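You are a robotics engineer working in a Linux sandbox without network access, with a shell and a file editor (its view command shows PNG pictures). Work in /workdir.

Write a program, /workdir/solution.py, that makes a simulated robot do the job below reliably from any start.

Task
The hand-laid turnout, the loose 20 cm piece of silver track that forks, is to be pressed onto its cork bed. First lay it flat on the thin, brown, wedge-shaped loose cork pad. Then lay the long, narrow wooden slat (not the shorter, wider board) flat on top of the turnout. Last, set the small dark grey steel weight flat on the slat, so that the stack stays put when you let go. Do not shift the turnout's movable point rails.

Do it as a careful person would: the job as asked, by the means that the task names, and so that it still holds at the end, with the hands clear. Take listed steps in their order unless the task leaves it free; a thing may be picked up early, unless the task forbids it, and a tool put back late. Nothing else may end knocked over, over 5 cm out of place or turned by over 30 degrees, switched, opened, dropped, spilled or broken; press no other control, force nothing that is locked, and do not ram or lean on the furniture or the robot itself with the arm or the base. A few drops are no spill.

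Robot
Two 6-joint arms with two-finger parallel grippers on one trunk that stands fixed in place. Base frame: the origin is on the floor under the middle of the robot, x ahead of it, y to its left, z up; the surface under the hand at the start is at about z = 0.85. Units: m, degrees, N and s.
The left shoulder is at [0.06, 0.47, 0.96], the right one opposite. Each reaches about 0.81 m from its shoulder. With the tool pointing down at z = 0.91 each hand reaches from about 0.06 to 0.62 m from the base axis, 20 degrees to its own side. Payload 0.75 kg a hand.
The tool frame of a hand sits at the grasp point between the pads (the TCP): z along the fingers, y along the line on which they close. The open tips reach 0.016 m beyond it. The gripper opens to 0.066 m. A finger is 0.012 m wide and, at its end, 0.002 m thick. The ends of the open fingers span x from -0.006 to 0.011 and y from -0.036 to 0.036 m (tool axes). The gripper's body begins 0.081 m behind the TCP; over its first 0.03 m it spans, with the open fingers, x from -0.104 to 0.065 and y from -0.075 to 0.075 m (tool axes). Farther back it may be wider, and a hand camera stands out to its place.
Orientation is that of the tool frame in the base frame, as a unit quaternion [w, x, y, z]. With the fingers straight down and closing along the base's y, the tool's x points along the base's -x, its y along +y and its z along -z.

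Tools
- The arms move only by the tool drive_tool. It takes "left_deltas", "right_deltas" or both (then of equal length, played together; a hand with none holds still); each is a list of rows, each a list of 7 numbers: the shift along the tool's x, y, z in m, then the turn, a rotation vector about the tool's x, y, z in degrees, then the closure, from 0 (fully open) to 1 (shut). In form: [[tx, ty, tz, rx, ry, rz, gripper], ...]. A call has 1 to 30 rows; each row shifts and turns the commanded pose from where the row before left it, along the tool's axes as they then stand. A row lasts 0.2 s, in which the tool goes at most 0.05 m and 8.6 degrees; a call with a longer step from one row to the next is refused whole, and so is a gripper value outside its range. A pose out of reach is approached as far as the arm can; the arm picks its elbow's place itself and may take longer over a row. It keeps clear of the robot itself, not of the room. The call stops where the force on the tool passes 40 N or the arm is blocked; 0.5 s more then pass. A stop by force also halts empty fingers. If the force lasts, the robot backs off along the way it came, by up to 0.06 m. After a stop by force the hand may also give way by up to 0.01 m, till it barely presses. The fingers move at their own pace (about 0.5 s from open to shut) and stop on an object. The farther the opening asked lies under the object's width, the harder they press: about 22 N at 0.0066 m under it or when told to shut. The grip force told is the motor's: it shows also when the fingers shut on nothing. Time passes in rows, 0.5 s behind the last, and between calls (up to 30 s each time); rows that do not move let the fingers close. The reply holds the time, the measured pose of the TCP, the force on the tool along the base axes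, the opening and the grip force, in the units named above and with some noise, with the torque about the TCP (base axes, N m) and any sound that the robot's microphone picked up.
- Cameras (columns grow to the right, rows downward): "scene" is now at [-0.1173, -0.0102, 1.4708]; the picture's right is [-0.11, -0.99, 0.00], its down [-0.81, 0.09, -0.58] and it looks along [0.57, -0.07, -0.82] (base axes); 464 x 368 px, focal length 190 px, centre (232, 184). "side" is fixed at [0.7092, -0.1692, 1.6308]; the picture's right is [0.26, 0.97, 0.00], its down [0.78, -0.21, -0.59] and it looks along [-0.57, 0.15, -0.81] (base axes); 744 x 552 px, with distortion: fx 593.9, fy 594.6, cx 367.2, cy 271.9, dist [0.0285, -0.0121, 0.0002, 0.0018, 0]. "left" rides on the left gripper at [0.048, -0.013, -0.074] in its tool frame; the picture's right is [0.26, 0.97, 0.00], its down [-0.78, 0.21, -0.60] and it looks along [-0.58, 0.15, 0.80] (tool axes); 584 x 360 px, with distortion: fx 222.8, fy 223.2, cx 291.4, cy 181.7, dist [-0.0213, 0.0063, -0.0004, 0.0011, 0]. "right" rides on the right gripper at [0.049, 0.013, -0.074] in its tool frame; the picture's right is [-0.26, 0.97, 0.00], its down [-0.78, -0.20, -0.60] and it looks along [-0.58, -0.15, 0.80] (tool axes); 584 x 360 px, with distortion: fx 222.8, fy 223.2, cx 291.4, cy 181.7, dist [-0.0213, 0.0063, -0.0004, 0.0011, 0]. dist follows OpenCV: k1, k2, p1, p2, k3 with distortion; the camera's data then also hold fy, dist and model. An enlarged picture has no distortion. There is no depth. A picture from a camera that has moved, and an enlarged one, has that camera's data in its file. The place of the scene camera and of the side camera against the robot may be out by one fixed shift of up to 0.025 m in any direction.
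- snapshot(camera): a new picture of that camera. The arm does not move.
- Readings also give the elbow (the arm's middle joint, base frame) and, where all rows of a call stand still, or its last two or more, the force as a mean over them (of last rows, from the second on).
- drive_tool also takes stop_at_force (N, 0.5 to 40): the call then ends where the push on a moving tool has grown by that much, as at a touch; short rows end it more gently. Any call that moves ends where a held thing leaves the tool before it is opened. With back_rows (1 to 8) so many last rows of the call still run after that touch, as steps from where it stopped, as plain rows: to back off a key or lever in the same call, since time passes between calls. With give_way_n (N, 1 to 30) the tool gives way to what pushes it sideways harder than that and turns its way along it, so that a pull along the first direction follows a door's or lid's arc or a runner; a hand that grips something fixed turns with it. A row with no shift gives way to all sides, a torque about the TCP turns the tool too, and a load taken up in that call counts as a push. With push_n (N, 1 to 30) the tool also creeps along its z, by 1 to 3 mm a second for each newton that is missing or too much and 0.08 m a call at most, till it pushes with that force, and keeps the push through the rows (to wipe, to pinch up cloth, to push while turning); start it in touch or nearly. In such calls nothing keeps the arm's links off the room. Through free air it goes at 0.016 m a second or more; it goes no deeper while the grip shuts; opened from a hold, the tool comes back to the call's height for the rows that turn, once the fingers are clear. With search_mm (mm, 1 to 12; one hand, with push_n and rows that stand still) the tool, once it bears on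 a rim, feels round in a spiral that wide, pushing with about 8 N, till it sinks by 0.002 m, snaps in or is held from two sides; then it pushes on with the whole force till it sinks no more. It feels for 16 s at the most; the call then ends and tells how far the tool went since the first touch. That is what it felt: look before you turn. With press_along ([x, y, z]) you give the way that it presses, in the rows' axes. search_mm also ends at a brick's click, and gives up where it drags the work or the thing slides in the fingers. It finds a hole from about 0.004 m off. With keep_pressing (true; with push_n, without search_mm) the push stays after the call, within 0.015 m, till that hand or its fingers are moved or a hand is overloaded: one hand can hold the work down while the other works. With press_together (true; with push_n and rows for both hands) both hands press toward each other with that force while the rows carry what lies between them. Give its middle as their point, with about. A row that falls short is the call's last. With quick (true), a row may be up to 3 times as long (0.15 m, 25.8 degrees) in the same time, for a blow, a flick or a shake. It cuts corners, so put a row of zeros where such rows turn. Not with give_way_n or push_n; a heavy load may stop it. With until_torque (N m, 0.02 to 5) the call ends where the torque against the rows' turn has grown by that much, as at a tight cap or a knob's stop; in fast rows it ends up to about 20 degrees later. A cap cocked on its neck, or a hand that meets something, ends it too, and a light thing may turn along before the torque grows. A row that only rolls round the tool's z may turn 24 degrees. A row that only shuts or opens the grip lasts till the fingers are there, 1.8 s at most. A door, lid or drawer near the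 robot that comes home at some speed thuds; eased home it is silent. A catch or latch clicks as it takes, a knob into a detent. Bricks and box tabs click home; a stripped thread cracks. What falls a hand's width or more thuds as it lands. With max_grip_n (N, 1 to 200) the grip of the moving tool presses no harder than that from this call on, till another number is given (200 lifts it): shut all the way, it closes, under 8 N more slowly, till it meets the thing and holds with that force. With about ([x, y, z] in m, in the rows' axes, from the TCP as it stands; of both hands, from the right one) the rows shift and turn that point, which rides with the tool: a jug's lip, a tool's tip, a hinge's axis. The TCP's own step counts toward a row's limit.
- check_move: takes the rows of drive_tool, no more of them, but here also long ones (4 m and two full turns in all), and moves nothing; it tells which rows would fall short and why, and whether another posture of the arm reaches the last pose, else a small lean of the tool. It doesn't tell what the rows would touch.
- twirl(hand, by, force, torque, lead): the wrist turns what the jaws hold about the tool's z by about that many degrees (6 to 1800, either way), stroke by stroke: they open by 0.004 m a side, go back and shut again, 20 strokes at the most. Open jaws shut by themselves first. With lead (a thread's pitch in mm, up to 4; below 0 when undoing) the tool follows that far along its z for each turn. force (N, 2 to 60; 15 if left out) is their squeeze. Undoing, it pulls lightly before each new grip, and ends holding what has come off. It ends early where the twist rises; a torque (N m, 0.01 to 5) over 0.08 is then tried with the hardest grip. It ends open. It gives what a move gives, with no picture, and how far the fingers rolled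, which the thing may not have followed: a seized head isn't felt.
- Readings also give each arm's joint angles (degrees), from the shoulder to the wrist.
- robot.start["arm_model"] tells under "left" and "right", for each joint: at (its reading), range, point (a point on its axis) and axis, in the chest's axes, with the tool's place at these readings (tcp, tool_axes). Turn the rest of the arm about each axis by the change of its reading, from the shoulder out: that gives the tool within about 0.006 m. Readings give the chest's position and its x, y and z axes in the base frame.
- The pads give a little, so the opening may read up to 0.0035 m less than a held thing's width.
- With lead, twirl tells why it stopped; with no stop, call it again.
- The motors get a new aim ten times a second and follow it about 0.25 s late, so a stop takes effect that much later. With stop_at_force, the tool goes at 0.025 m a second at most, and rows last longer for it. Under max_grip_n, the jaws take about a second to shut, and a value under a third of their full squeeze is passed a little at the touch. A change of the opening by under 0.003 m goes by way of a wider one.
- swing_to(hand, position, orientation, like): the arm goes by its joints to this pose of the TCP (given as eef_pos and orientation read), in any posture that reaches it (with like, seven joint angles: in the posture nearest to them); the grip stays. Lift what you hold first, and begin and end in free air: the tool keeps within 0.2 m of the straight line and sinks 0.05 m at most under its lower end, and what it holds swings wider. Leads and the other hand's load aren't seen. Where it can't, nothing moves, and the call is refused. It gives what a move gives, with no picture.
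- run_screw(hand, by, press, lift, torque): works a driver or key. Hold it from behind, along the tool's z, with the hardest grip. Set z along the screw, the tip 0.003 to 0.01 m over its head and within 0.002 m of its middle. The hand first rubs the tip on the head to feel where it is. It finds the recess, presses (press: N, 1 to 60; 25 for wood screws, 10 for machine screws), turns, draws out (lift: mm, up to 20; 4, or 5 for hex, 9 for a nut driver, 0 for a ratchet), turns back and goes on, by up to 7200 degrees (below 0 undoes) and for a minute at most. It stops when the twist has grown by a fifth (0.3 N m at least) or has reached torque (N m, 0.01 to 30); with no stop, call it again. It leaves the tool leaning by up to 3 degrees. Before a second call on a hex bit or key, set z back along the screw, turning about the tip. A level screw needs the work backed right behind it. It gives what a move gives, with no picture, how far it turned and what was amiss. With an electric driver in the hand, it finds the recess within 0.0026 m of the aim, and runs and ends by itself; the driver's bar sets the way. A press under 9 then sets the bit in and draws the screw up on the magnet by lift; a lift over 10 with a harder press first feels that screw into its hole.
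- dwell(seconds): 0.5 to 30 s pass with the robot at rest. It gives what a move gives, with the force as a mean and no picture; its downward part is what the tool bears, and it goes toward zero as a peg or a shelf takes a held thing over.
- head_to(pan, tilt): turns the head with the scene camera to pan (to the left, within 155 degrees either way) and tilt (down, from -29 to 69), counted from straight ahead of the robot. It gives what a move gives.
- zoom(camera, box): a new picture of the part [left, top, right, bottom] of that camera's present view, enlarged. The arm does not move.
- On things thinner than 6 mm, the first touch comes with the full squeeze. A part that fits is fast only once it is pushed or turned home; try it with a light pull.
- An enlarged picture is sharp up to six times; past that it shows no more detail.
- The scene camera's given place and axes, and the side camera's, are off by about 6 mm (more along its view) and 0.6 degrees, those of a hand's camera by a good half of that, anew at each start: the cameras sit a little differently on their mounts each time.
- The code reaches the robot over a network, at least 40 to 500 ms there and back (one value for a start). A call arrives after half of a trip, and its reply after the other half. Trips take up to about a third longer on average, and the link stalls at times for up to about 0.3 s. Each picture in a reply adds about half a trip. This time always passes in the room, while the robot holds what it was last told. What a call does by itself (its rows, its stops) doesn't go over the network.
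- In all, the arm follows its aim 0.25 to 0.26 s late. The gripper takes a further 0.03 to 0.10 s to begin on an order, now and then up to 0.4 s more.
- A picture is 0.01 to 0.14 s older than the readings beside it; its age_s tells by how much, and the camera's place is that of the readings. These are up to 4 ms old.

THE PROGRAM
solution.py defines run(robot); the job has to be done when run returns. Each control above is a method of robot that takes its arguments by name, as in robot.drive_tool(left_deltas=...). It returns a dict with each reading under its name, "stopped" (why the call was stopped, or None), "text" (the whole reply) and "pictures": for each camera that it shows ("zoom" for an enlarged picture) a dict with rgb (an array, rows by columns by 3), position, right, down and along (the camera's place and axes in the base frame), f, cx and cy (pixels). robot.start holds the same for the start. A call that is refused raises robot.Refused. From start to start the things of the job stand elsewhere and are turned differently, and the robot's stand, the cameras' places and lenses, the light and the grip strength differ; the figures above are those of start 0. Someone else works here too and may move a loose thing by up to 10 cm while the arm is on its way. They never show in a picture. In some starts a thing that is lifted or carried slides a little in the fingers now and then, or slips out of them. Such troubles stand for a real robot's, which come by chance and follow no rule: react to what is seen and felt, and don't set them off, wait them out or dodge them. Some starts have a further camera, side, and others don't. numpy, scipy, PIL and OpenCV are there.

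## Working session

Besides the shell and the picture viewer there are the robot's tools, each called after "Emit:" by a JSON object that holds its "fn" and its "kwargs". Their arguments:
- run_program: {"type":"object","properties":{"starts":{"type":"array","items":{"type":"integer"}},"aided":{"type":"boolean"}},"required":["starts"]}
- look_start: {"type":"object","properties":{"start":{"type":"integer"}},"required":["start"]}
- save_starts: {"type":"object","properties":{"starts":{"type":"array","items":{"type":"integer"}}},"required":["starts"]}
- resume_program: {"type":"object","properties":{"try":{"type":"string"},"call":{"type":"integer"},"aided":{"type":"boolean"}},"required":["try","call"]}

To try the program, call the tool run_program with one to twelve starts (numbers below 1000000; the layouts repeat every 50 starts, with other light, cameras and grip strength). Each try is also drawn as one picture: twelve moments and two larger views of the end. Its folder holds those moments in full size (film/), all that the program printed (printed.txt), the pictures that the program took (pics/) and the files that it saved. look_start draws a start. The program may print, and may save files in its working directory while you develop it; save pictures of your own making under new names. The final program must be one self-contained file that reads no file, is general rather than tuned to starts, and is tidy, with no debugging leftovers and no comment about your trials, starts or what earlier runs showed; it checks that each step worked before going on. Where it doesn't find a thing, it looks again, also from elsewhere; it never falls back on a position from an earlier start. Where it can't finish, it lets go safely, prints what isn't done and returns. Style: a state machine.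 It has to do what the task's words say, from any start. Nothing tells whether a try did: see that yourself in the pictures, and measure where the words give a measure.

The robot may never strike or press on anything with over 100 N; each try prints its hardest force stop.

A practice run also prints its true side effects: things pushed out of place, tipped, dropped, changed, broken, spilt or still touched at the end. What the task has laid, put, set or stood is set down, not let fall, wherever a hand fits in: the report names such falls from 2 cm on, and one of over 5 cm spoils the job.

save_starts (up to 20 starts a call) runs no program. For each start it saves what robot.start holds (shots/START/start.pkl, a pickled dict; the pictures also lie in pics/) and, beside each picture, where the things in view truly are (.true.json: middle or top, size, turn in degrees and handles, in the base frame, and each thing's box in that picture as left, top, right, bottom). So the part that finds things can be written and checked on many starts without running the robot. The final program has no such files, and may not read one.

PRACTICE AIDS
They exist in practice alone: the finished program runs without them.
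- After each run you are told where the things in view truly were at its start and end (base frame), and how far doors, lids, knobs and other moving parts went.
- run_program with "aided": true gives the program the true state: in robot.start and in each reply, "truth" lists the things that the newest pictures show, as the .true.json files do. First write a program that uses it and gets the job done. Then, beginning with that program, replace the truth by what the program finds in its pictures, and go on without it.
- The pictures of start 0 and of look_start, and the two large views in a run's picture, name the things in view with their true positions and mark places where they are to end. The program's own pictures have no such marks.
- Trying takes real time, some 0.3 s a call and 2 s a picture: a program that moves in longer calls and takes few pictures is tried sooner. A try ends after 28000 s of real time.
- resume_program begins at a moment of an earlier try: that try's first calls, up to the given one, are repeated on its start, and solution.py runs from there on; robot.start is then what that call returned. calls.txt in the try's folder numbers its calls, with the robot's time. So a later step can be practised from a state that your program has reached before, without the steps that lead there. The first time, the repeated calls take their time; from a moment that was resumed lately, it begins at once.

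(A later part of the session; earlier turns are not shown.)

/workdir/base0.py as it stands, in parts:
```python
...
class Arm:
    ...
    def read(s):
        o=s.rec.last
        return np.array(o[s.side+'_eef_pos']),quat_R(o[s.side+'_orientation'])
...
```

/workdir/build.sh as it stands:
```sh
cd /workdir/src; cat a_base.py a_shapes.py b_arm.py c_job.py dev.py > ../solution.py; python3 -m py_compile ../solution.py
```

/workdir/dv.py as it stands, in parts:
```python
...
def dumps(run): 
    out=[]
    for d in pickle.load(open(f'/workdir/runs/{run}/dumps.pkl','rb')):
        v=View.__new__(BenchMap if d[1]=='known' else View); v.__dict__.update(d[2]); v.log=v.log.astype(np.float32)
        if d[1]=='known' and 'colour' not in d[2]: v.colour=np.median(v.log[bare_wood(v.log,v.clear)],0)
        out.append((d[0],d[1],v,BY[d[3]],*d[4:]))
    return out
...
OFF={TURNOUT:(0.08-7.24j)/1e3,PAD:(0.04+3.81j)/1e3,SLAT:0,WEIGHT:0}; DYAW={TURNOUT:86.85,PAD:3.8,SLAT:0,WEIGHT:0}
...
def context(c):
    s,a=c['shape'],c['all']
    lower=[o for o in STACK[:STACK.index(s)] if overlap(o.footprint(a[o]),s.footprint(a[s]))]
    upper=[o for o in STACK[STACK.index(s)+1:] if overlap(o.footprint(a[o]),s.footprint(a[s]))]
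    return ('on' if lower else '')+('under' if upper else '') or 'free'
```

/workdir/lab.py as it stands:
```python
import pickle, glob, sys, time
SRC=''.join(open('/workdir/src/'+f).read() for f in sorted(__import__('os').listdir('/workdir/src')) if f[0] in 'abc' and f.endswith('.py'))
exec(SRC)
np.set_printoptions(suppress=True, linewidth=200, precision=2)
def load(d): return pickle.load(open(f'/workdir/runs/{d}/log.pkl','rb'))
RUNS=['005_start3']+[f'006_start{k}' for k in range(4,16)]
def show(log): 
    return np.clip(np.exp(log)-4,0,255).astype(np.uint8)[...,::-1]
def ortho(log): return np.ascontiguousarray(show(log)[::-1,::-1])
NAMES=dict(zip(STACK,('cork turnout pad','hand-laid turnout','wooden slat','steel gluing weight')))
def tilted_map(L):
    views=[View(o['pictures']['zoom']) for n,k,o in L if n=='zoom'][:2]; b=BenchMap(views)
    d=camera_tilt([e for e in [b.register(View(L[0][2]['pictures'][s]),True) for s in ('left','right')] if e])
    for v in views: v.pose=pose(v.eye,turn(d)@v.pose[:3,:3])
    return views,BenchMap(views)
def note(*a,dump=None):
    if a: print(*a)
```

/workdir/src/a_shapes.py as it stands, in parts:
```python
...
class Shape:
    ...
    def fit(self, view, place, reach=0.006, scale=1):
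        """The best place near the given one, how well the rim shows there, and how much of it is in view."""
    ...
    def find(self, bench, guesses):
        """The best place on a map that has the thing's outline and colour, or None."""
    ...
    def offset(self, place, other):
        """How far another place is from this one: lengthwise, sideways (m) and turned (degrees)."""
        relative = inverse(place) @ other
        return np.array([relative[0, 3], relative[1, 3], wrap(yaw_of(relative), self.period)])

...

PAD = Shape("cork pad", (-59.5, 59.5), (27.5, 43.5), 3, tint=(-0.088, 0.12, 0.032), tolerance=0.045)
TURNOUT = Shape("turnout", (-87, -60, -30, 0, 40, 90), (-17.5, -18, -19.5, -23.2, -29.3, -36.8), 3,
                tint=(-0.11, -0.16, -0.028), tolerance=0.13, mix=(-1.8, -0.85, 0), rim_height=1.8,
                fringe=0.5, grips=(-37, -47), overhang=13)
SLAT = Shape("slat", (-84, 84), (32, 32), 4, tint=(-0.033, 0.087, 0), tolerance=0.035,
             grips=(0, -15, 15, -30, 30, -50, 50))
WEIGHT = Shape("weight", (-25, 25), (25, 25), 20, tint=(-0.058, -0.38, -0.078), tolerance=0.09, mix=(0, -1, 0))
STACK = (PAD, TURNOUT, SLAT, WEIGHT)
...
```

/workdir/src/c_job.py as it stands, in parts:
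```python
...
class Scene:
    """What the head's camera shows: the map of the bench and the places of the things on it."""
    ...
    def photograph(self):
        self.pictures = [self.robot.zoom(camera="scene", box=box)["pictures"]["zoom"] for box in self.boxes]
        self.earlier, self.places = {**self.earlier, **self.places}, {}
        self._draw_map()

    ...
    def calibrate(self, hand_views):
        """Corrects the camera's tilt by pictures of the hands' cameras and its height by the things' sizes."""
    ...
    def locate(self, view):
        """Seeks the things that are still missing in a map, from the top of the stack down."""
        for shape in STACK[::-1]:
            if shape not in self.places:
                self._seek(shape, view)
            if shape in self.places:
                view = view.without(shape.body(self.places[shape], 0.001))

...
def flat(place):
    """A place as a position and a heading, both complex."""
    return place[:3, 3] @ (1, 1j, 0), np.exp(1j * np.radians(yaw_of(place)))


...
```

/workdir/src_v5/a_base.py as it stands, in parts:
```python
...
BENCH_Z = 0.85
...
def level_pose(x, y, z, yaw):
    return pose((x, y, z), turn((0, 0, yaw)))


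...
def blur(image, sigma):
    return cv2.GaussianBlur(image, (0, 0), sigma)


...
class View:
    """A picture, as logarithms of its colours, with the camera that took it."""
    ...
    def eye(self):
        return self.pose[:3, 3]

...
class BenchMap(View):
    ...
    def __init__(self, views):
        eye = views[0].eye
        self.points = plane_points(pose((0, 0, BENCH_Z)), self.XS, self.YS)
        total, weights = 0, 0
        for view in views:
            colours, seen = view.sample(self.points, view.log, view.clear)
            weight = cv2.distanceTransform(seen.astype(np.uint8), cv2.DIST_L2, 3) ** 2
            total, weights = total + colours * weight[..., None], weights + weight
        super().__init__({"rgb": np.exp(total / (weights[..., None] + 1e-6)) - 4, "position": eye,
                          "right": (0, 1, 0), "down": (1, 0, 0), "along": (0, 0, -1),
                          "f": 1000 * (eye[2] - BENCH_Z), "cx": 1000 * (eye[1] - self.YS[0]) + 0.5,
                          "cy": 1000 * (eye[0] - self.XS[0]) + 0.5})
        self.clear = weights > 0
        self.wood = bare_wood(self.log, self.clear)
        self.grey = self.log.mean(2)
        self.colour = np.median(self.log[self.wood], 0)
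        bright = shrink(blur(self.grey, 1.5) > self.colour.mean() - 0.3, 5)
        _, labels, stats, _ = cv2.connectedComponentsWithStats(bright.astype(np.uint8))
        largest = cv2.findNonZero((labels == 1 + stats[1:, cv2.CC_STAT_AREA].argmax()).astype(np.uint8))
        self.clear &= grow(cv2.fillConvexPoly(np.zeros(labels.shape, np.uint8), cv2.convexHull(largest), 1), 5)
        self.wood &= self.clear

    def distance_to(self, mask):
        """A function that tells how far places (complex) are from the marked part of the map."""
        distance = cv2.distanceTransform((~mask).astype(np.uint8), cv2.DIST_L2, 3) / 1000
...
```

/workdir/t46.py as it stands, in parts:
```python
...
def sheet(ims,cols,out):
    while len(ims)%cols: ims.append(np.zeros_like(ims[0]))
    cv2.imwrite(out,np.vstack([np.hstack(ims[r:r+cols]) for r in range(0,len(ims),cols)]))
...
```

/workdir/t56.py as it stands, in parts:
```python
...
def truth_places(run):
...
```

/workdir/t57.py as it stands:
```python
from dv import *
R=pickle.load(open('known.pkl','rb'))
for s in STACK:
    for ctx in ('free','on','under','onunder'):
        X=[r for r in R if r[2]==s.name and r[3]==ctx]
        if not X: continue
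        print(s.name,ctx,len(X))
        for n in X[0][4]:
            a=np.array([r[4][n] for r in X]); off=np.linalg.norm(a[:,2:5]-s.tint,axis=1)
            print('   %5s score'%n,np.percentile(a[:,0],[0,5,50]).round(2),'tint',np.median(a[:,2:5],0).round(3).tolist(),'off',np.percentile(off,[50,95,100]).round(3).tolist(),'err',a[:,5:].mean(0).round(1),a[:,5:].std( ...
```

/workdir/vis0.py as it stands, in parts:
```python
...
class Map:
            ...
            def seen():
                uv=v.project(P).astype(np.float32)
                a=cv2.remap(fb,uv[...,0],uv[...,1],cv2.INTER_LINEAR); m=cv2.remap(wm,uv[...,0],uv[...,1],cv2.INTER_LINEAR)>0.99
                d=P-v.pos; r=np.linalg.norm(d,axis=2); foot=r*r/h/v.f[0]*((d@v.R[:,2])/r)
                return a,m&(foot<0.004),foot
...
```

```bash
cd /workdir; sh build.sh; python3 t57.py; cat dv.py; cat t49.py; ls runs
```

```text
cork pad free 42
    base score [0.82 0.83 0.87] tint [-0.09, 0.128, 0.033] off [0.009, 0.027, 0.03] err [ 0.  -0.   0.1] [0.7 0.9 0.3]
     b.7 score [0.79 0.8  0.85] tint [-0.089, 0.128, 0.034] off [0.009, 0.027, 0.03] err [0.  0.  0.1] [0.7 0.9 0.3]
      b1 score [0.77 0.78 0.84] tint [-0.089, 0.127, 0.034] off [0.009, 0.027, 0.029] err [0.  0.1 0.1] [0.8 0.8 0.3]
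    b1.3 score [0.72 0.76 0.83] tint [-0.089, 0.128, 0.034] off [0.009, 0.026, 0.03] err [-0.1  0.   0.2] [0.9 0.8 0.5]
cork pad under 61
    base score [0.1  0.15 0.7 ] tint [-0.102, 0.12, 0.032] off [0.025, 0.263, 0.286] err [-0.9  0.2  0. ] [2.5 2.4 1.7]
     b.7 score [0.12 0.18 0.7 ] tint [-0.112, 0.12, 0.032] off [0.034, 0.267, 0.287] err [-0.5  0.2  0. ] [2.5 2.5 1.8]
      b1 score [0.13 0.2  0.73] tint [-0.119, 0.12, 0.032] off [0.036, 0.28, 0.287] err [-0.3  0.3 -0.2] [2.5 2.5 1.5]
    b1.3 score [0.15 0.23 0.74] tint [-0.12, 0.12, 0.029] off [0.041, 0.275, 0.287] err [-0.2  0.2 -0.2] [2.5 2.6 1.6]
turnout free 64
    base score [0.61 0.75 0.84] tint [-0.104, -0.16, -0.031] off [0.028, 0.081, 0.092] err [-0.7 -0.   0.1] [1.  0.5 0.2]
     b.7 score [0.67 0.76 0.85] tint [-0.099, -0.168, -0.031] off [0.025, 0.054, 0.066] err [-0.7 -0.   0.1] [0.9 0.5 0.2]
      b1 score [0.71 0.77 0.85] tint [-0.097, -0.167, -0.03] off [0.025, 0.052, 0.055] err [-0.8 -0.   0.2] [0.4 0.4 0.2]
    b1.3 score [0.73 0.77 0.85] tint [-0.097, -0.169, -0.031] off [0.025, 0.049, 0.062] err [-0.8 -0.   0.2] [0.4 0.4 0.2]
turnout on 46
    base score [0.67 0.69 0.78] tint [-0.158, -0.149, -0.025] off [0.055, 0.135, 0.141] err [-0.4 -0.3  0.1] [1.4 1.3 0.4]
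     b.7 score [0.72 0.75 0.8 ] tint [-0.15, -0.153, -0.026] off [0.049, 0.099, 0.107] err [-0.3 -0.3  0.1] [1.1 1.2 0.4]
      b1 score [0.74 0.76 0.8 ] tint [-0.148, -0.158, -0.026] off [0.045, 0.094, 0.101] err [-0.2 -0.3  0.1] [1.1 1.1 0.4]
    b1.3 score [0.76 0.77 0.81] tint [-0.147, -0.163, -0.026] off [0.044, 0.092, 0.097] err [-0.2 -0.2  0.1] [1.1 1.  0.4]
turnout onunder 49
    base score [0.35 0.41 0.57] tint [-0.232, 0.108, 0.028] off [0.294, 0.417, 0.476] err [ 0.3 -0.3  0.9] [2.  6.9 2. ]
     b.7 score [0.36 0.41 0.58] tint [-0.227, 0.109, 0.026] off [0.301, 0.399, 0.449] err [ 0.2 -0.4  0.7] [2.1 7.  2.2]
      b1 score [0.37 0.41 0.58] tint [-0.225, 0.112, 0.026] off [0.289, 0.382, 0.409] err [ 0.2 -0.4  0.7] [2.  7.  2.2]
    b1.3 score [0.36 0.42 0.59] tint [-0.223, 0.105, 0.025] off [0.294, 0.37, 0.41] err [ 0.4 -0.3  0.8] [1.8 7.1 2.2]
slat free 91
    base score [0.74 0.79 0.85] tint [-0.035, 0.089, -0.001] off [0.005, 0.009, 0.013] err [-0.  -0.2  0.1] [0.9 1.  0.3]
     b.7 score [0.72 0.79 0.85] tint [-0.035, 0.089, -0.001] off [0.005, 0.01, 0.013] err [-0.  -0.2  0.1] [0.9 1.  0.3]
      b1 score [0.71 0.78 0.85] tint [-0.036, 0.089, -0.001] off [0.005, 0.01, 0.014] err [ 0.  -0.2  0.1] [1.  1.1 0.3]
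    b1.3 score [0.71 0.77 0.84] tint [-0.036, 0.089, -0.001] off [0.005, 0.011, 0.013] err [ 0.  -0.2  0.1] [1.  1.1 0.3]
slat on 41
    base score [0.72 0.74 0.86] tint [-0.035, 0.089, -0.0] off [0.005, 0.01, 0.015] err [-0.  -0.1  0.1] [1.6 1.  0.4]
     b.7 score [0.73 0.76 0.86] tint [-0.035, 0.09, -0.001] off [0.005, 0.011, 0.015] err [-0.1 -0.2  0.1] [1.6 1.  0.4]
      b1 score [0.73 0.76 0.86] tint [-0.036, 0.091, -0.0] off [0.005, 0.012, 0.015] err [-0.1 -0.2  0.1] [1.6 1.  0.4]
    b1.3 score [0.73 0.76 0.86] tint [-0.036, 0.09, -0.001] off [0.006, 0.012, 0.015] err [-0.2 -0.2  0.1] [1.5 1.1 0.4]
slat onunder 35
    base score [0.64 0.66 0.76] tint [-0.05, 0.087, 0.003] off [0.018, 0.025, 0.028] err [ 0.1 -0.1  0. ] [0.7 0.9 0.3]
     b.7 score [0.65 0.67 0.75] tint [-0.05, 0.089, 0.003] off [0.018, 0.025, 0.03] err [ 0.1 -0.1  0.1] [0.7 0.9 0.3]
      b1 score [0.64 0.67 0.75] tint [-0.05, 0.087, 0.003] off [0.018, 0.026, 0.03] err [ 0.1 -0.1  0.1] [0.7 0.9 0.3]
    b1.3 score [0.65 0.67 0.75] tint [-0.05, 0.087, 0.003] off [0.018, 0.026, 0.029] err [ 0.1 -0.1  0.1] [0.8 1.  0.3]
weight free 71
    base score [0.84 0.86 0.9 ] tint [-0.048, -0.371, -0.078] off [0.021, 0.046, 0.062] err [-0.2 -0.   0.1] [0.5 0.5 0.3]
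     b.7 score [0.86 0.87 0.9 ] tint [-0.048, -0.372, -0.078] off [0.021, 0.046, 0.061] err [-0.2 -0.   0.2] [0.5 0.6 0.3]
      b1 score [0.86 0.87 0.9 ] tint [-0.048, -0.372, -0.078] off [0.021, 0.046, 0.061] err [-0.2  0.   0.2] [0.6 0.6 0.3]
    b1.3 score [0.86 0.87 0.89] tint [-0.048, -0.372, -0.079] off [0.021, 0.047, 0.061] err [-0.3  0.   0.2] [0.6 0.7 0.3]
weight on 36
    base score [0.85 0.85 0.9 ] tint [-0.104, -0.368, -0.078] off [0.053, 0.075, 0.079] err [0.2 0.5 0.1] [0.9 0.9 0.4]
     b.7 score [0.85 0.87 0.9 ] tint [-0.104, -0.368, -0.078] off [0.054, 0.075, 0.079] err [0.1 0.5 0.1] [0.9 0.9 0.4]
      b1 score [0.84 0.88 0.9 ] tint [-0.104, -0.367, -0.078] off [0.054, 0.075, 0.08] err [0.1 0.5 0.1] [1.  1.  0.3]
    b1.3 score [0.83 0.87 0.9 ] tint [-0.104, -0.367, -0.077] off [0.054, 0.076, 0.081] err [0.1 0.5 0.2] [1.  1.  0.3]
from lab import *
BY={s.name:s for s in STACK}
def dumps(run): 
    out=[]
    for d in pickle.load(open(f'/workdir/runs/{run}/dumps.pkl','rb')):
        v=View.__new__(BenchMap if d[1]=='known' else View); v.__dict__.update(d[2]); v.log=v.log.astype(np.float32)
        if d[1]=='known' and 'colour' not in d[2]: v.colour=np.median(v.log[bare_wood(v.log,v.clear)],0)
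        out.append((d[0],d[1],v,BY[d[3]],*d[4:]))
    return out
def patch(v,shape,place,cell=0.0004,hx=0.12,hy=0.04,outline=None):
    xs,ys=np.arange(-hx,hx,cell),np.arange(-hy,hy,cell)
    fr=place@shape.face
    val,seen=v.sample(plane_points(fr,xs,ys),v.log,v.clear)
    im=show(val).copy(); im[~seen]=im[~seen]//2+np.uint8([60,0,60])
    im=np.ascontiguousarray(im.transpose(1,0,2)[::-1])
    for pl,col in outline or []:
        c=carry(inverse(place)@pl,np.stack([shape.rim.real,shape.rim.imag,0*shape.rim.real],-1))
        for p in c: cv2.circle(im,(int((p[0]+hx)/cell),int((hy-p[1])/cell)),1,col,-1)
    return im
def sheet(ims,cols,out):
    h=max(i.shape[0] for i in ims); w=max(i.shape[1] for i in ims)
    ims=[cv2.copyMakeBorder(i,0,h-i.shape[0]+2,0,w-i.shape[1]+2,0) for i in ims]
    while len(ims)%cols: ims.append(np.zeros_like(ims[0]))
    cv2.imwrite(out,np.vstack([np.hstack(ims[r:r+cols]) for r in range(0,len(ims),cols)]))
def label(im,t): cv2.putText(im,t,(4,14),0,0.45,(0,0,255),1); return im
OFF={TURNOUT:(0.08-7.24j)/1e3,PAD:(0.04+3.81j)/1e3,SLAT:0,WEIGHT:0}; DYAW={TURNOUT:86.85,PAD:3.8,SLAT:0,WEIGHT:0}
def cases(run):
    """dumps with the true place in the map's frame"""
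    import re
    L=load(run); first={}
    for l in open(f'/workdir/runs/{run}/trace.txt'):
        m=re.search(r'searched (.*?) \(array\(\[(.*?)\]\), (?:np.float64\()?(-?[\d.]+)',l)
        if m and m[1] not in first: x,y,_=map(float,m[2].split(',')); first[m[1]]=(x+1j*y)/1e3+OFF[BY[m[1]]]*np.exp(1j*np.radians(float(m[3])))
    tr={t['name']:t for t in L[0][2]['truth']}
    m=np.array([first[s.name] for s in STACK]); t=np.array([complex(*tr[NAMES[s]]['centre'][:2]) for s in STACK])
    k=np.linalg.lstsq(np.stack([t,np.ones(4)],1),m,rcond=None)[0]
    state=[]; cur={}
    for n,kk,o in L:
        for t in o.get('truth') or []:
            for s in STACK:
                if t['name']==NAMES[s]:
                    yaw=t['yaw']+DYAW[s]+np.angle(k[0],deg=True); p=k[0]*complex(*t['centre'][:2])+k[1]-OFF[s]*np.exp(1j*np.radians(yaw))
                    cur[s]=level_pose(p.real,p.imag,t['centre'][2]-s.height/2,yaw)
        state.append(dict(cur))
    return [dict(run=run,call=d[0],kind=d[1],view=d[2],shape=d[3],guess=d[4],true=state[d[0]][d[3]],all=state[d[0]]) for d in dumps(run)]
def err(c,place):
    e=inverse(c['true'])@place; a=wrap(yaw_of(e),c['shape'].period); 
    return e[0,3]*1e3,e[1,3]*1e3,a
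def context(c):
    s,a=c['shape'],c['all']
    lower=[o for o in STACK[:STACK.index(s)] if overlap(o.footprint(a[o]),s.footprint(a[s]))]
    upper=[o for o in STACK[STACK.index(s)+1:] if overlap(o.footprint(a[o]),s.footprint(a[s]))]
    return ('on' if lower else '')+('under' if upper else '') or 'free'
import pickle,glob,re,sys,numpy as np
NM={'turnout':'hand-laid turnout','slat':'wooden slat','weight':'steel gluing weight'}
for d in sorted(sum([glob.glob(f'runs/{r}_start*') for r in sys.argv[1:]],[])):
    L=pickle.load(open(d+'/log.pkl','rb'))
    ev=[(int(m[1]),m[2]) for m in (re.match(r'\s*(\d+)\s+[\d.]+ (.*)',l) for l in open(d+'/trace.txt')) if m]
    S=[]; cur={}
    for n,k,o in L:
        for t in o.get('truth') or []: cur[t['name']]=t
        S.append(dict(cur))
    out=d[5:]
    for j,(i,l) in enumerate(ev):
        if l.startswith('PLAN'): w=l.split()
        if l=='set_down' and w[9]=='seat' and w[1]!='turnout':
            st=[]
            for a,b in ev[j+1:]:
                m=re.match(r'\s*down (\S+) \[(.*?)\]',b)
                if not m: break
                st.append((a,float(m[1]),*map(float,m[2].split())))
            if not st: continue
            st=np.array(st); h=np.exp(1j*np.radians(S[i]['hand-laid turnout']['yaw']+86.85))
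            lat=((st[:,2]+1j*st[:,3])/h).imag
            lvl={'slat':.856,'weight':.860}[w[1]]
            foot=np.array([S[int(a)][NM[w[1]]]['foot_top_z'][0]-lvl for a in st[:,0]])*1e3
            cen=np.array([S[int(a)][NM[w[1]]]['centre'][2]-lvl-{'slat':.002,'weight':.01}[w[1]] for a in st[:,0]])*1e3
            ref=foot if w[1]=='weight' else cen
            k=np.argmax(ref<0.6) if (ref<0.6).any() else len(st)-1
            out+=' | %s p%s bias %.1f tilt %.0f contact %.1f end %.1f/%.1f lat %+.1f'%(w[1][0],w[8],st[0,4]-cen[0],cen[0]-foot[0],st[k,4],st[-1,4],st[-1,1],lat[-1]-lat[k])
    print(out)
003_start0
004_start0
004_start1
004_start2
005_start3
006_start10
006_start11
006_start12
006_start13
006_start14
006_start15
006_start4
006_start5
006_start6
006_start7
006_start8
006_start9
007_start0
007_start2
007_start5
007_start6
008_start2
008_start5
008_start52
008_start55
009_start105
009_start2
009_start52
009_start55
010_start105
010_start2
010_start52
011_start105
011_start2
012_start0
012_start2
012_start5
012_start6
012_start7
012_start9
013_start0
013_start1
013_start10
013_start11
013_start12
013_start13
013_start3
013_start4
013_start5
013_start7
013_start8
013_start9
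014_start13
014_start3
015_start1
015_start10
015_start16
015_start20
015_start21
015_start23
015_start24
015_start26
015_start28
015_start4
016_start14
016_start15
016_start17
016_start18
016_start19
016_start2
016_start22
016_start25
016_start27
016_start29
016_start6
017_start52
017_start67
017_start75
017_start77
```

```bash
cd /workdir; cp -r src src_v6; python3 - <<'E'
import re
p='src/a_base.py'; s=open(p).read()
s=s.replace("""        self.wood &= self.clear

    def distance_to""","""        self.wood &= self.clear
        self.log = np.log(blur(np.exp(self.log), 0.9))      # evens out the black speckles that sharpening leaves

    def distance_to""")
open(p,'w').write(s)
p='src/a_shapes.py'; s=open(p).read()
s=s.replace("tint=(-0.11, -0.16, -0.028), tolerance=0.13","tint=(-0.125, -0.16, -0.028), tolerance=0.13")
s=s.replace("tint=(-0.058, -0.38, -0.078), tolerance=0.09","tint=(-0.075, -0.37, -0.078), tolerance=0.1")
s=s.replace("tint=(-0.088, 0.12, 0.032), tolerance=0.045","tint=(-0.089, 0.124, 0.033), tolerance=0.045")
s=s.replace("tint=(-0.033, 0.087, 0), tolerance=0.035","tint=(-0.038, 0.088, 0), tolerance=0.035")
open(p,'w').write(s)
E
sh build.sh; cat lab.py; grep -h calibrated runs/01[3567]_start*/trace.txt | head -50
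```

```text
import pickle, glob, sys, time
SRC=''.join(open('/workdir/src/'+f).read() for f in sorted(__import__('os').listdir('/workdir/src')) if f[0] in 'abc' and f.endswith('.py'))
exec(SRC)
np.set_printoptions(suppress=True, linewidth=200, precision=2)
def load(d): return pickle.load(open(f'/workdir/runs/{d}/log.pkl','rb'))
RUNS=['005_start3']+[f'006_start{k}' for k in range(4,16)]
def show(log): 
    return np.clip(np.exp(log)-4,0,255).astype(np.uint8)[...,::-1]
def ortho(log): return np.ascontiguousarray(show(log)[::-1,::-1])
NAMES=dict(zip(STACK,('cork turnout pad','hand-laid turnout','wooden slat','steel gluing weight')))
def tilted_map(L):
    views=[View(o['pictures']['zoom']) for n,k,o in L if n=='zoom'][:2]; b=BenchMap(views)
    d=camera_tilt([e for e in [b.register(View(L[0][2]['pictures'][s]),True) for s in ('left','right')] if e])
    for v in views: v.pose=pose(v.eye,turn(d)@v.pose[:3,:3])
    return views,BenchMap(views)
def note(*a,dump=None):
    if a: print(*a)
  6   4.5 calibrated [True, True] [-0.38 -1.16  0.  ] 1.0187
  6   4.9 calibrated [True, True] [-0.65  0.    0.  ] 1.0187
  6   4.6 calibrated [True, True] [0.13 0.09 0.  ] 1.02
  6   4.9 calibrated [True, True] [-0.14 -0.17  0.  ] 1.0325
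  6   4.5 calibrated [True, True] [-0.35 -0.06  0.  ] 1.0237
  6   5.5 calibrated [True, True] [-0.05  0.08  0.  ] 1.02
  6   5.4 calibrated [True, True] [0.32 0.2  0.  ] 1.0187
  6   5.1 calibrated [True, True] [-0.14  0.27  0.  ] 1.0037
  6   4.8 calibrated [True, True] [0.07 0.29 0.  ] 1.0162
  6   5.0 calibrated [True, True] [ 0.32 -0.25  0.  ] 1.0225
  6   4.9 calibrated [True, True] [-0.45  0.11  0.  ] 1.0312
  6   4.6 calibrated [True, True] [-0.25 -0.09  0.  ] 1.0225
  6   5.0 calibrated [True, True] [-0.64  0.02  0.  ] 1.0187
  6   4.6 calibrated [True, True] [0.14 0.1  0.  ] 1.02
  6   5.7 calibrated [True, True] [0.1  0.53 0.  ] 1.005
  6   4.9 calibrated [True, True] [-0.22 -0.3   0.  ] 1.02
  6   4.8 calibrated [True, True] [0.58 0.29 0.  ] 1.0275
  6   4.8 calibrated [True, True] [ 0.21 -0.11  0.  ] 1.0125
  6   4.9 calibrated [True, True] [-0.01 -0.72  0.  ] 1.0237
  6   5.2 calibrated [True, True] [0.38 0.1  0.  ] 1.0187
  6   5.2 calibrated [True, True] [-0.13  0.23  0.  ] 1.035
  6   5.0 calibrated [True, True] [-0.13  0.29  0.  ] 1.0025
  6   5.1 calibrated [True, True] [-0.43  0.3   0.  ] 1.015
  6   5.2 calibrated [True, True] [ 0.21 -0.22  0.  ] 1.025
  6   5.0 calibrated [True, True] [ 0.22 -0.5   0.  ] 1.0137
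  6   5.3 calibrated [True, True] [ 0.01 -0.1   0.  ] 1.0312
  6   5.3 calibrated [True, True] [-0.2  -0.05  0.  ] 1.0187
  6   4.7 calibrated [True, True] [0.4  0.31 0.  ] 1.0112
  6   4.8 calibrated [True, True] [ 0.31 -0.35  0.  ] 1.0137
  6   4.4 calibrated [True, True] [ 0.03 -0.5   0.  ] 1.0187
  6   4.8 calibrated [True, True] [0.09 0.18 0.  ] 1.0262
  6   5.5 calibrated [True, True] [-0.15  0.33  0.  ] 1.0225
  6   4.8 calibrated [True, True] [-0.53  0.31  0.  ] 1.0187
  6   4.9 calibrated [True, True] [-0.    0.14  0.  ] 1.015
  6   4.9 calibrated [True, True] [ 0.24 -0.05  0.  ] 1.0262
  6   4.7 calibrated [True, True] [-0.06 -0.02  0.  ] 1.0325
  6   5.1 calibrated [True, True] [ 0.13 -0.39  0.  ] 1.0062
```

```bash
cd /workdir; cat > t58.py <<'E'
from dv import *
import re,sys
import lab
def quiet(*a,dump=None): pass
lab.note=quiet; Scene.calibrate.__globals__['note']=quiet
class Fake:
    def __init__(s,L): s.z=[o for n,k,o in L if n=='zoom']; s.L=L; s.i=0
    def head_to(s,**k): pass
    def snapshot(s,camera): return next(o for n,k,o in s.L if n=='snapshot' and k['camera']=='scene')
    def zoom(s,**k): s.i+=1; return s.z[s.i-1]
def one(run):
    L=load(run); r=Fake(L); sc=Scene(r); eye=sc.bench.eye[2]
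    sc.calibrate([View(L[0][2]['pictures'][s]) for s in ('left','right')])
    scale=1/(1+sc.rise/(eye-BENCH_Z))
    old=float(re.search(r'calibrated .* ([\d.]+)\n',open(f'runs/{run}/trace.txt').read())[1])
    sc.photograph(); sc.locate(sc.bench)
    tr={t['name']:t for t in L[0][2]['truth']}
    if len(sc.places)<4: return run,old,scale,None
    m=np.array([flat(sc.places[s])[0]+OFF[s]*flat(sc.places[s])[1] for s in STACK]); t=np.array([complex(*tr[NAMES[s]]['centre'][:2]) for s in STACK])
    k=np.linalg.lstsq(np.stack([t,np.ones(4)],1),m,rcond=None)[0]
    return run,old,scale,abs(k[0]),np.abs(k[0]*t+k[1]-m).max()*1e3
if __name__=='__main__':
    from multiprocessing import Pool
    cv2.setNumThreads(1)
    runs=[d[5:] for d in sorted(sum([glob.glob(f'runs/{r}_start*') for r in ('013','015','016','017')],[]))]
    with Pool(2) as p: R=p.map(one,runs)
    for r in R: print(r[0],*['%.4f'%x if x else x for x in r[1:]])
    a=np.array([r[1:] for r in R if r[3]]); print('new-old',(a[:,1]-a[:,0]).mean(),(a[:,1]-a[:,0]).std(),'true scale',a[:,2].mean(),a[:,2].std())
E
nproc; time python3 t58.py
```

```text
2
013_start0 1.0187 1.0175 1.0058 1.3065
013_start1 1.0187 1.0187 1.0046 1.0438
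013_start10 1.0200 1.0200 1.0010 1.4870
013_start11 1.0325 1.0325 1.0011 1.2483
013_start12 1.0237 1.0237 0.9990 1.6672
013_start13 1.0200 1.0187 1.0071 1.2030
013_start3 1.0187 1.0187 1.0023 1.1429
013_start4 1.0037 1.0037 1.0050 0.9173
013_start5 1.0162 1.0162 1.0016 1.0037
013_start7 1.0225 1.0225 1.0036 1.3335
013_start8 1.0312 1.0312 1.0012 0.9905
013_start9 1.0225 1.0212 1.0028 1.3881
015_start1 1.0187 1.0187 1.0040 1.0510
015_start10 1.0200 1.0212 0.9996 1.5612
015_start16 1.0050 1.0050 1.0017 1.3158
015_start20 1.0200 1.0200 0.9994 1.3834
015_start21 1.0275 1.0275 1.0030 1.4259
015_start23 1.0125 1.0125 1.0053 1.3793
015_start24 1.0237 1.0237 0.9956 1.5266
015_start26 1.0187 1.0200 1.0012 1.4640
015_start28 1.0350 1.0350 1.0017 1.2453
015_start4 1.0025 1.0037 1.0043 1.0731
016_start14 1.0150 1.0137 0.9980 1.2115
016_start15 1.0250 1.0237 1.0032 1.5070
016_start17 1.0137 1.0137 0.9998 1.0395
016_start18 1.0312 1.0287 1.0010 1.0125
016_start19 1.0187 1.0200 0.9964 1.5536
016_start2 1.0112 1.0100 0.9977 1.3948
016_start22 1.0137 1.0112 1.0039 0.9107
016_start25 1.0187 1.0200 0.9936 1.9277
016_start27 1.0262 1.0250 1.0017 1.7286
016_start29 1.0225 1.0225 1.0041 1.0542
016_start6 1.0187 1.0187 1.0006 1.5338
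017_start52 1.0150 1.0162 0.9977 1.3332
017_start67 1.0262 1.0250 1.0036 1.2389
017_start75 1.0325 1.0325 0.9940 1.6774
017_start77 1.0062 1.0062 1.0012 1.8166
new-old -0.00017567567567739668 0.0009394953807706807 true scale 1.0012817481546619 0.0031508762103293468
real	5m27.115s
user	9m25.160s
sys	0m14.500s
```

```bash
cd /workdir; cat > t59.py <<'E'
from t56 import *
def quiet(*a,dump=None): pass
Scene.calibrate.__globals__['note']=quiet
def two(run):
    S=truth_places(run); out=[]; seen=set()
    for d in dumps(run):
        if d[1]!='known': continue
        v,s,earlier=d[2:5]
        a=S[d[0]]; ctx=context(dict(shape=s,all=a)); key=(s.name,tuple(np.round(a[s][:2,3],3)),ctx,v.eye[2]<1.3)
        if key in seen and v.eye[2]>1.3: continue
        seen.add(key)
        w=copy.copy(v); w.log=np.log(blur(np.exp(v.log),0.9))
        p=s.find(w,[] if earlier is None else [earlier])
        out.append((run,d[0],s.name,ctx,v.eye[2]<1.3,None if p is None else s.offset(a[s],p)*(1e3,1e3,1)))
    return out
if __name__=='__main__':
    from multiprocessing import Pool
    cv2.setNumThreads(1)
    runs=[d[5:] for d in sorted(sum([glob.glob(f'runs/{r}_start*') for r in ('015','016','017')],[]))]
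    with Pool(2) as p: R=sum(p.map(two,runs),[])
    import collections
    C=collections.Counter()
    for r in R:
        st='miss' if r[5] is None else 'ok' if all(np.abs(r[5])<(6,5,3)) else 'WRONG'
        C[(r[2],r[3],r[4],st)]+=1
        if st=='WRONG' or st=='miss' and 'under' not in r[3]: print(r)
    for k in sorted(C): print(k,C[k])
E
time python3 t59.py
```

```text
('015_start1', 36, 'turnout', 'on', np.True_, None)
('015_start1', 38, 'turnout', 'on', np.True_, None)
('015_start1', 40, 'turnout', 'on', np.True_, None)
('015_start1', 42, 'turnout', 'on', np.True_, None)
('015_start1', 45, 'turnout', 'on', np.True_, None)
('015_start1', 159, 'slat', 'on', np.False_, array([-20.47,  -2.45,   1.43]))
('015_start1', 191, 'weight', 'on', np.False_, array([9.08, 1.78, 1.48]))
('015_start16', 219, 'weight', 'on', np.False_, array([-4.08,  7.01,  0.25]))
('015_start16', 219, 'slat', 'onunder', np.False_, array([ 3.2 , -5.27,  0.4 ]))
('015_start20', 84, 'cork pad', 'under', np.False_, array([-7.49,  0.42, -0.68]))
('015_start20', 206, 'weight', 'on', np.False_, array([-7.1 , -4.55, -0.65]))
('015_start23', 165, 'weight', 'on', np.False_, array([ 6.36, -4.64,  0.26]))
('015_start24', 181, 'weight', 'on', np.False_, array([ 6.57, -5.41,  0.35]))
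('015_start28', 146, 'weight', 'on', np.False_, array([7.41, 1.43, 0.09]))
('015_start4', 202, 'slat', 'onunder', np.False_, array([ 3.25, -5.04, -0.31]))
('016_start14', 117, 'slat', 'on', np.False_, array([1.43, 5.73, 0.2 ]))
('016_start14', 184, 'weight', 'on', np.False_, array([-1.54, -6.97,  0.41]))
('016_start14', 184, 'slat', 'onunder', np.False_, array([1.28, 5.66, 0.1 ]))
('016_start15', 232, 'slat', 'on', np.False_, array([-0.54, -5.28,  0.02]))
('016_start15', 298, 'slat', 'onunder', np.False_, array([-0.55, -5.43, -0.03]))
('016_start17', 122, 'slat', 'on', np.False_, array([-3.95, -5.23, -0.09]))
('016_start17', 150, 'weight', 'on', np.False_, array([5.83, 7.4 , 0.78]))
('016_start17', 150, 'slat', 'onunder', np.False_, array([-2.94, -5.36, -0.14]))
('016_start18', 166, 'weight', 'on', np.False_, array([ 5.15, -6.35,  0.16]))
('016_start19', 144, 'slat', 'on', np.False_, array([-2.55, -6.22,  0.12]))
('016_start19', 204, 'weight', 'on', np.False_, array([-4.29, -7.47, -0.3 ]))
('016_start19', 204, 'slat', 'onunder', np.False_, array([-2.47, -6.37,  0.07]))
('016_start2', 118, 'slat', 'on', np.False_, array([1.42, 5.23, 0.17]))
('016_start2', 176, 'weight', 'on', np.False_, array([-2.7 , -6.89,  0.19]))
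('016_start2', 176, 'slat', 'onunder', np.False_, array([1.67, 5.07, 0.41]))
('016_start25', 153, 'weight', 'on', np.False_, array([-7.17, -3.08, -0.08]))
('016_start27', 203, 'weight', 'on', np.False_, array([-3.58, -6.3 , -0.16]))
('016_start29', 41, 'cork pad', 'under', np.False_, array([-6.18, -0.01,  0.85]))
('016_start6', 147, 'slat', 'on', np.False_, array([1.98, 5.48, 0.17]))
('016_start6', 222, 'weight', 'on', np.False_, array([3.24, 6.98, 0.59]))
('016_start6', 222, 'slat', 'onunder', np.False_, array([1.83, 5.4 , 0.17]))
('017_start52', 10, 'cork pad', 'free', np.True_, None)
('017_start52', 12, 'cork pad', 'free', np.True_, None)
('017_start52', 14, 'cork pad', 'free', np.True_, None)
('017_start52', 16, 'cork pad', 'free', np.True_, None)
('017_start52', 19, 'cork pad', 'free', np.True_, None)
('017_start52', 21, 'cork pad', 'free', np.True_, array([   1.4 ,    1.04, -172.43]))
('017_start52', 235, 'slat', 'on', np.False_, array([ 1.38,  5.88, -0.28]))
('017_start52', 298, 'weight', 'on', np.False_, array([-1.98, -7.08,  0.55]))
('017_start52', 298, 'slat', 'onunder', np.False_, array([ 1.61,  5.51, -0.23]))
('017_start67', 10, 'cork pad', 'free', np.True_, None)
('017_start67', 12, 'cork pad', 'free', np.True_, None)
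('017_start67', 14, 'cork pad', 'free', np.True_, None)
('017_start67', 16, 'cork pad', 'free', np.True_, None)
('017_start67', 85, 'turnout', 'on', np.True_, None)
('017_start67', 160, 'turnout', 'on', np.True_, None)
('017_start67', 162, 'turnout', 'on', np.True_, array([-6.36,  0.8 ,  0.78]))
('017_start67', 197, 'turnout', 'on', np.True_, None)
('017_start67', 199, 'turnout', 'on', np.True_, array([-6.89,  1.02,  1.07]))
('017_start67', 231, 'turnout', 'on', np.True_, None)
('017_start67', 233, 'turnout', 'on', np.True_, array([-8.23,  0.39,  0.61]))
('017_start67', 297, 'turnout', 'on', np.True_, None)
('017_start67', 299, 'turnout', 'on', np.True_, None)
('017_start67', 301, 'turnout', 'on', np.True_, None)
('017_start67', 303, 'turnout', 'on', np.True_, None)
('017_start67', 339, 'slat', 'on', np.False_, array([-4.14, -5.93,  0.4 ]))
('017_start67', 367, 'weight', 'on', np.False_, array([6.14, 7.82, 0.27]))
('017_start67', 367, 'slat', 'onunder', np.False_, array([-4.46, -5.95,  0.25]))
('017_start75', 10, 'slat', 'free', np.True_, None)
('017_start75', 10, 'cork pad', 'free', np.True_, None)
('017_start75', 12, 'cork pad', 'free', np.True_, None)
('017_start75', 14, 'cork pad', 'free', np.True_, None)
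('017_start75', 16, 'cork pad', 'free', np.True_, None)
('017_start75', 339, 'weight', 'on', np.False_, array([-7.68, -2.49,  0.19]))
('017_start77', 10, 'slat', 'free', np.True_, None)
('017_start77', 10, 'cork pad', 'free', np.True_, None)
('017_start77', 12, 'cork pad', 'free', np.True_, None)
('017_start77', 14, 'cork pad', 'free', np.True_, None)
('017_start77', 16, 'cork pad', 'free', np.True_, None)
('017_start77', 19, 'cork pad', 'free', np.True_, None)
('017_start77', 146, 'turnout', 'free', np.True_, None)
('017_start77', 353, 'weight', 'on', np.False_, array([-3.54, -6.67,  0.27]))
('cork pad', 'free', np.False_, 'ok') 29
('cork pad', 'free', np.True_, 'WRONG') 1
('cork pad', 'free', np.True_, 'miss') 18
('cork pad', 'free', np.True_, 'ok') 3
('cork pad', 'under', np.False_, 'WRONG') 2
('cork pad', 'under', np.False_, 'miss') 24
('cork pad', 'under', np.False_, 'ok') 19
('cork pad', 'under', np.True_, 'miss') 23
('cork pad', 'under', np.True_, 'ok') 2
('slat', 'free', np.False_, 'ok') 59
('slat', 'free', np.True_, 'miss') 2
('slat', 'free', np.True_, 'ok') 4
('slat', 'on', np.False_, 'WRONG') 9
('slat', 'on', np.False_, 'ok') 20
('slat', 'onunder', np.False_, 'WRONG') 10
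('slat', 'onunder', np.False_, 'miss') 2
('slat', 'onunder', np.False_, 'ok') 13
('turnout', 'free', np.False_, 'ok') 47
('turnout', 'free', np.True_, 'miss') 1
('turnout', 'free', np.True_, 'ok') 1
('turnout', 'on', np.False_, 'ok') 34
('turnout', 'on', np.True_, 'WRONG') 3
('turnout', 'on', np.True_, 'miss') 13
('turnout', 'on', np.True_, 'ok') 3
('turnout', 'onunder', np.False_, 'miss') 33
('turnout', 'onunder', np.False_, 'ok') 2
('turnout', 'onunder', np.True_, 'miss') 5
('turnout', 'onunder', np.True_, 'ok') 1
('weight', 'free', np.False_, 'ok') 45
('weight', 'on', np.False_, 'WRONG') 18
('weight', 'on', np.False_, 'ok') 8
real	4m14.550s
user	6m37.901s
sys	0m31.667s
```

```bash
cd /workdir; grep -n -A30 "INJECT hide" runs/017_start52/trace.txt | head -60; cat > t60.py <<'E'
from t56 import *
run='017_start52'; S=truth_places(run); ims=[]
for d in dumps(run):
    if d[1]=='known' and d[3] is PAD and d[2].eye[2]<1.3:
        v=d[2]; w=copy.copy(v); w.log=np.log(blur(np.exp(v.log),0.9)); a=S[d[0]][PAD]
        for x in (v,w):
            print(d[0],[np.round(PAD.fit(x,a@level_pose(0,0,0,f))[1:],2) for f in (0,180)])
        im=ortho(w.log); im[~v.clear[::-1,::-1]]//=3; ims.append(cv2.resize(im,None,fx=.5,fy=.5))
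sheet(ims,3,'v/a.png')
E
python3 t60.py
```

```text
10:  8   4.9 INJECT hide
11-  8   4.9 look_around
12- 10  29.0    look [ 1.16 -2.53 -1.12] [ 0.14  0.23 -0.14] False
13- 10  29.0    find slat (array([453.52, 108.71, 850.  ]), np.float64(105.2)) 0.79
14- 10  29.0    find cork pad None 0.66
15- 12  34.4    look [ 0.11  0.59 -0.25] [-0.03  0.02 -0.03] False
16- 12  34.4    find cork pad None 0.66
17- 14  38.6    look [ 0.32 -0.2   0.08] [-0.    0.07  0.08] False
18- 14  38.6    find cork pad None 0.66
19- 16  43.6    look [ 0.18 -0.07 -0.2 ] [-0.07 -0.14 -0.09] False
20- 16  43.6    find cork pad None 0.66
21- 19  50.8    look [-0.04 -0.82 -0.03] [ 0.07 -0.17 -0.15] False
22- 19  50.8    find cork pad None 0.66
23- 21  55.6    look [ 0.79 -0.07  0.97] [0.05 0.23 0.06] False
24- 21  55.6    find cork pad (array([ 302.35, -244.85,  850.  ]), np.float64(-98.2)) 0.84
25- 22  60.8 decide
26- 22  60.8 INJECT drag
27- 22  60.8 PLAN turnout right offset -0.037 flip 0 pitch 16 spot [ 0.37 -0.03  0.85] 0 cost 47.1
28- 22  60.8 approach
29- 24  64.3    look [0.4  0.54 0.13] [ 0.05 -0.09  0.16] False
30- 24  64.3    confirm turnout [-0.3   0.    0.04] score 0.89 share 0.84
31- 26  68.1    look [-0.01  0.22 -0.11] [-0.02 -0.09 -0.06] False
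32- 26  68.1    confirm turnout [ 7.43 -5.93  3.13] score 0.23 share 1.00
33- 26  68.1 TROUBLE the turnout is not where it was
34- 26  68.1 recover
35- 26  68.1 let_go
36- 29  74.9 survey
37- 31  74.9    find weight (array([367.06, 104.68, 850.  ]), np.float64(72.4)) 0.90
38- 31  74.9    find slat (array([453.84, 109.26, 850.  ]), np.float64(105.1)) 0.80
39- 31  74.9    find turnout (array([439.21, -65.39, 850.  ]), np.float64(-4.3)) 0.86
40- 31  74.9    find cork pad (array([ 301.65, -244.79,  850.  ]), np.float64(-98.4)) 0.82
10 [array([0., 0.]), array([0., 0.])]
10 [array([0., 0.]), array([0., 0.])]
12 [array([0., 0.]), array([0., 0.])]
12 [array([0., 0.]), array([0., 0.])]
14 [array([0., 0.]), array([0., 0.])]
14 [array([0., 0.]), array([0., 0.])]
16 [array([0., 0.]), array([0., 0.])]
16 [array([0., 0.]), array([0., 0.])]
19 [array([0., 0.]), array([0., 0.])]
19 [array([0., 0.]), array([0., 0.])]
21 [array([0.94, 0.4 ]), array([0.93, 0.39])]
21 [array([0.94, 0.4 ]), array([0.94, 0.39])]
```

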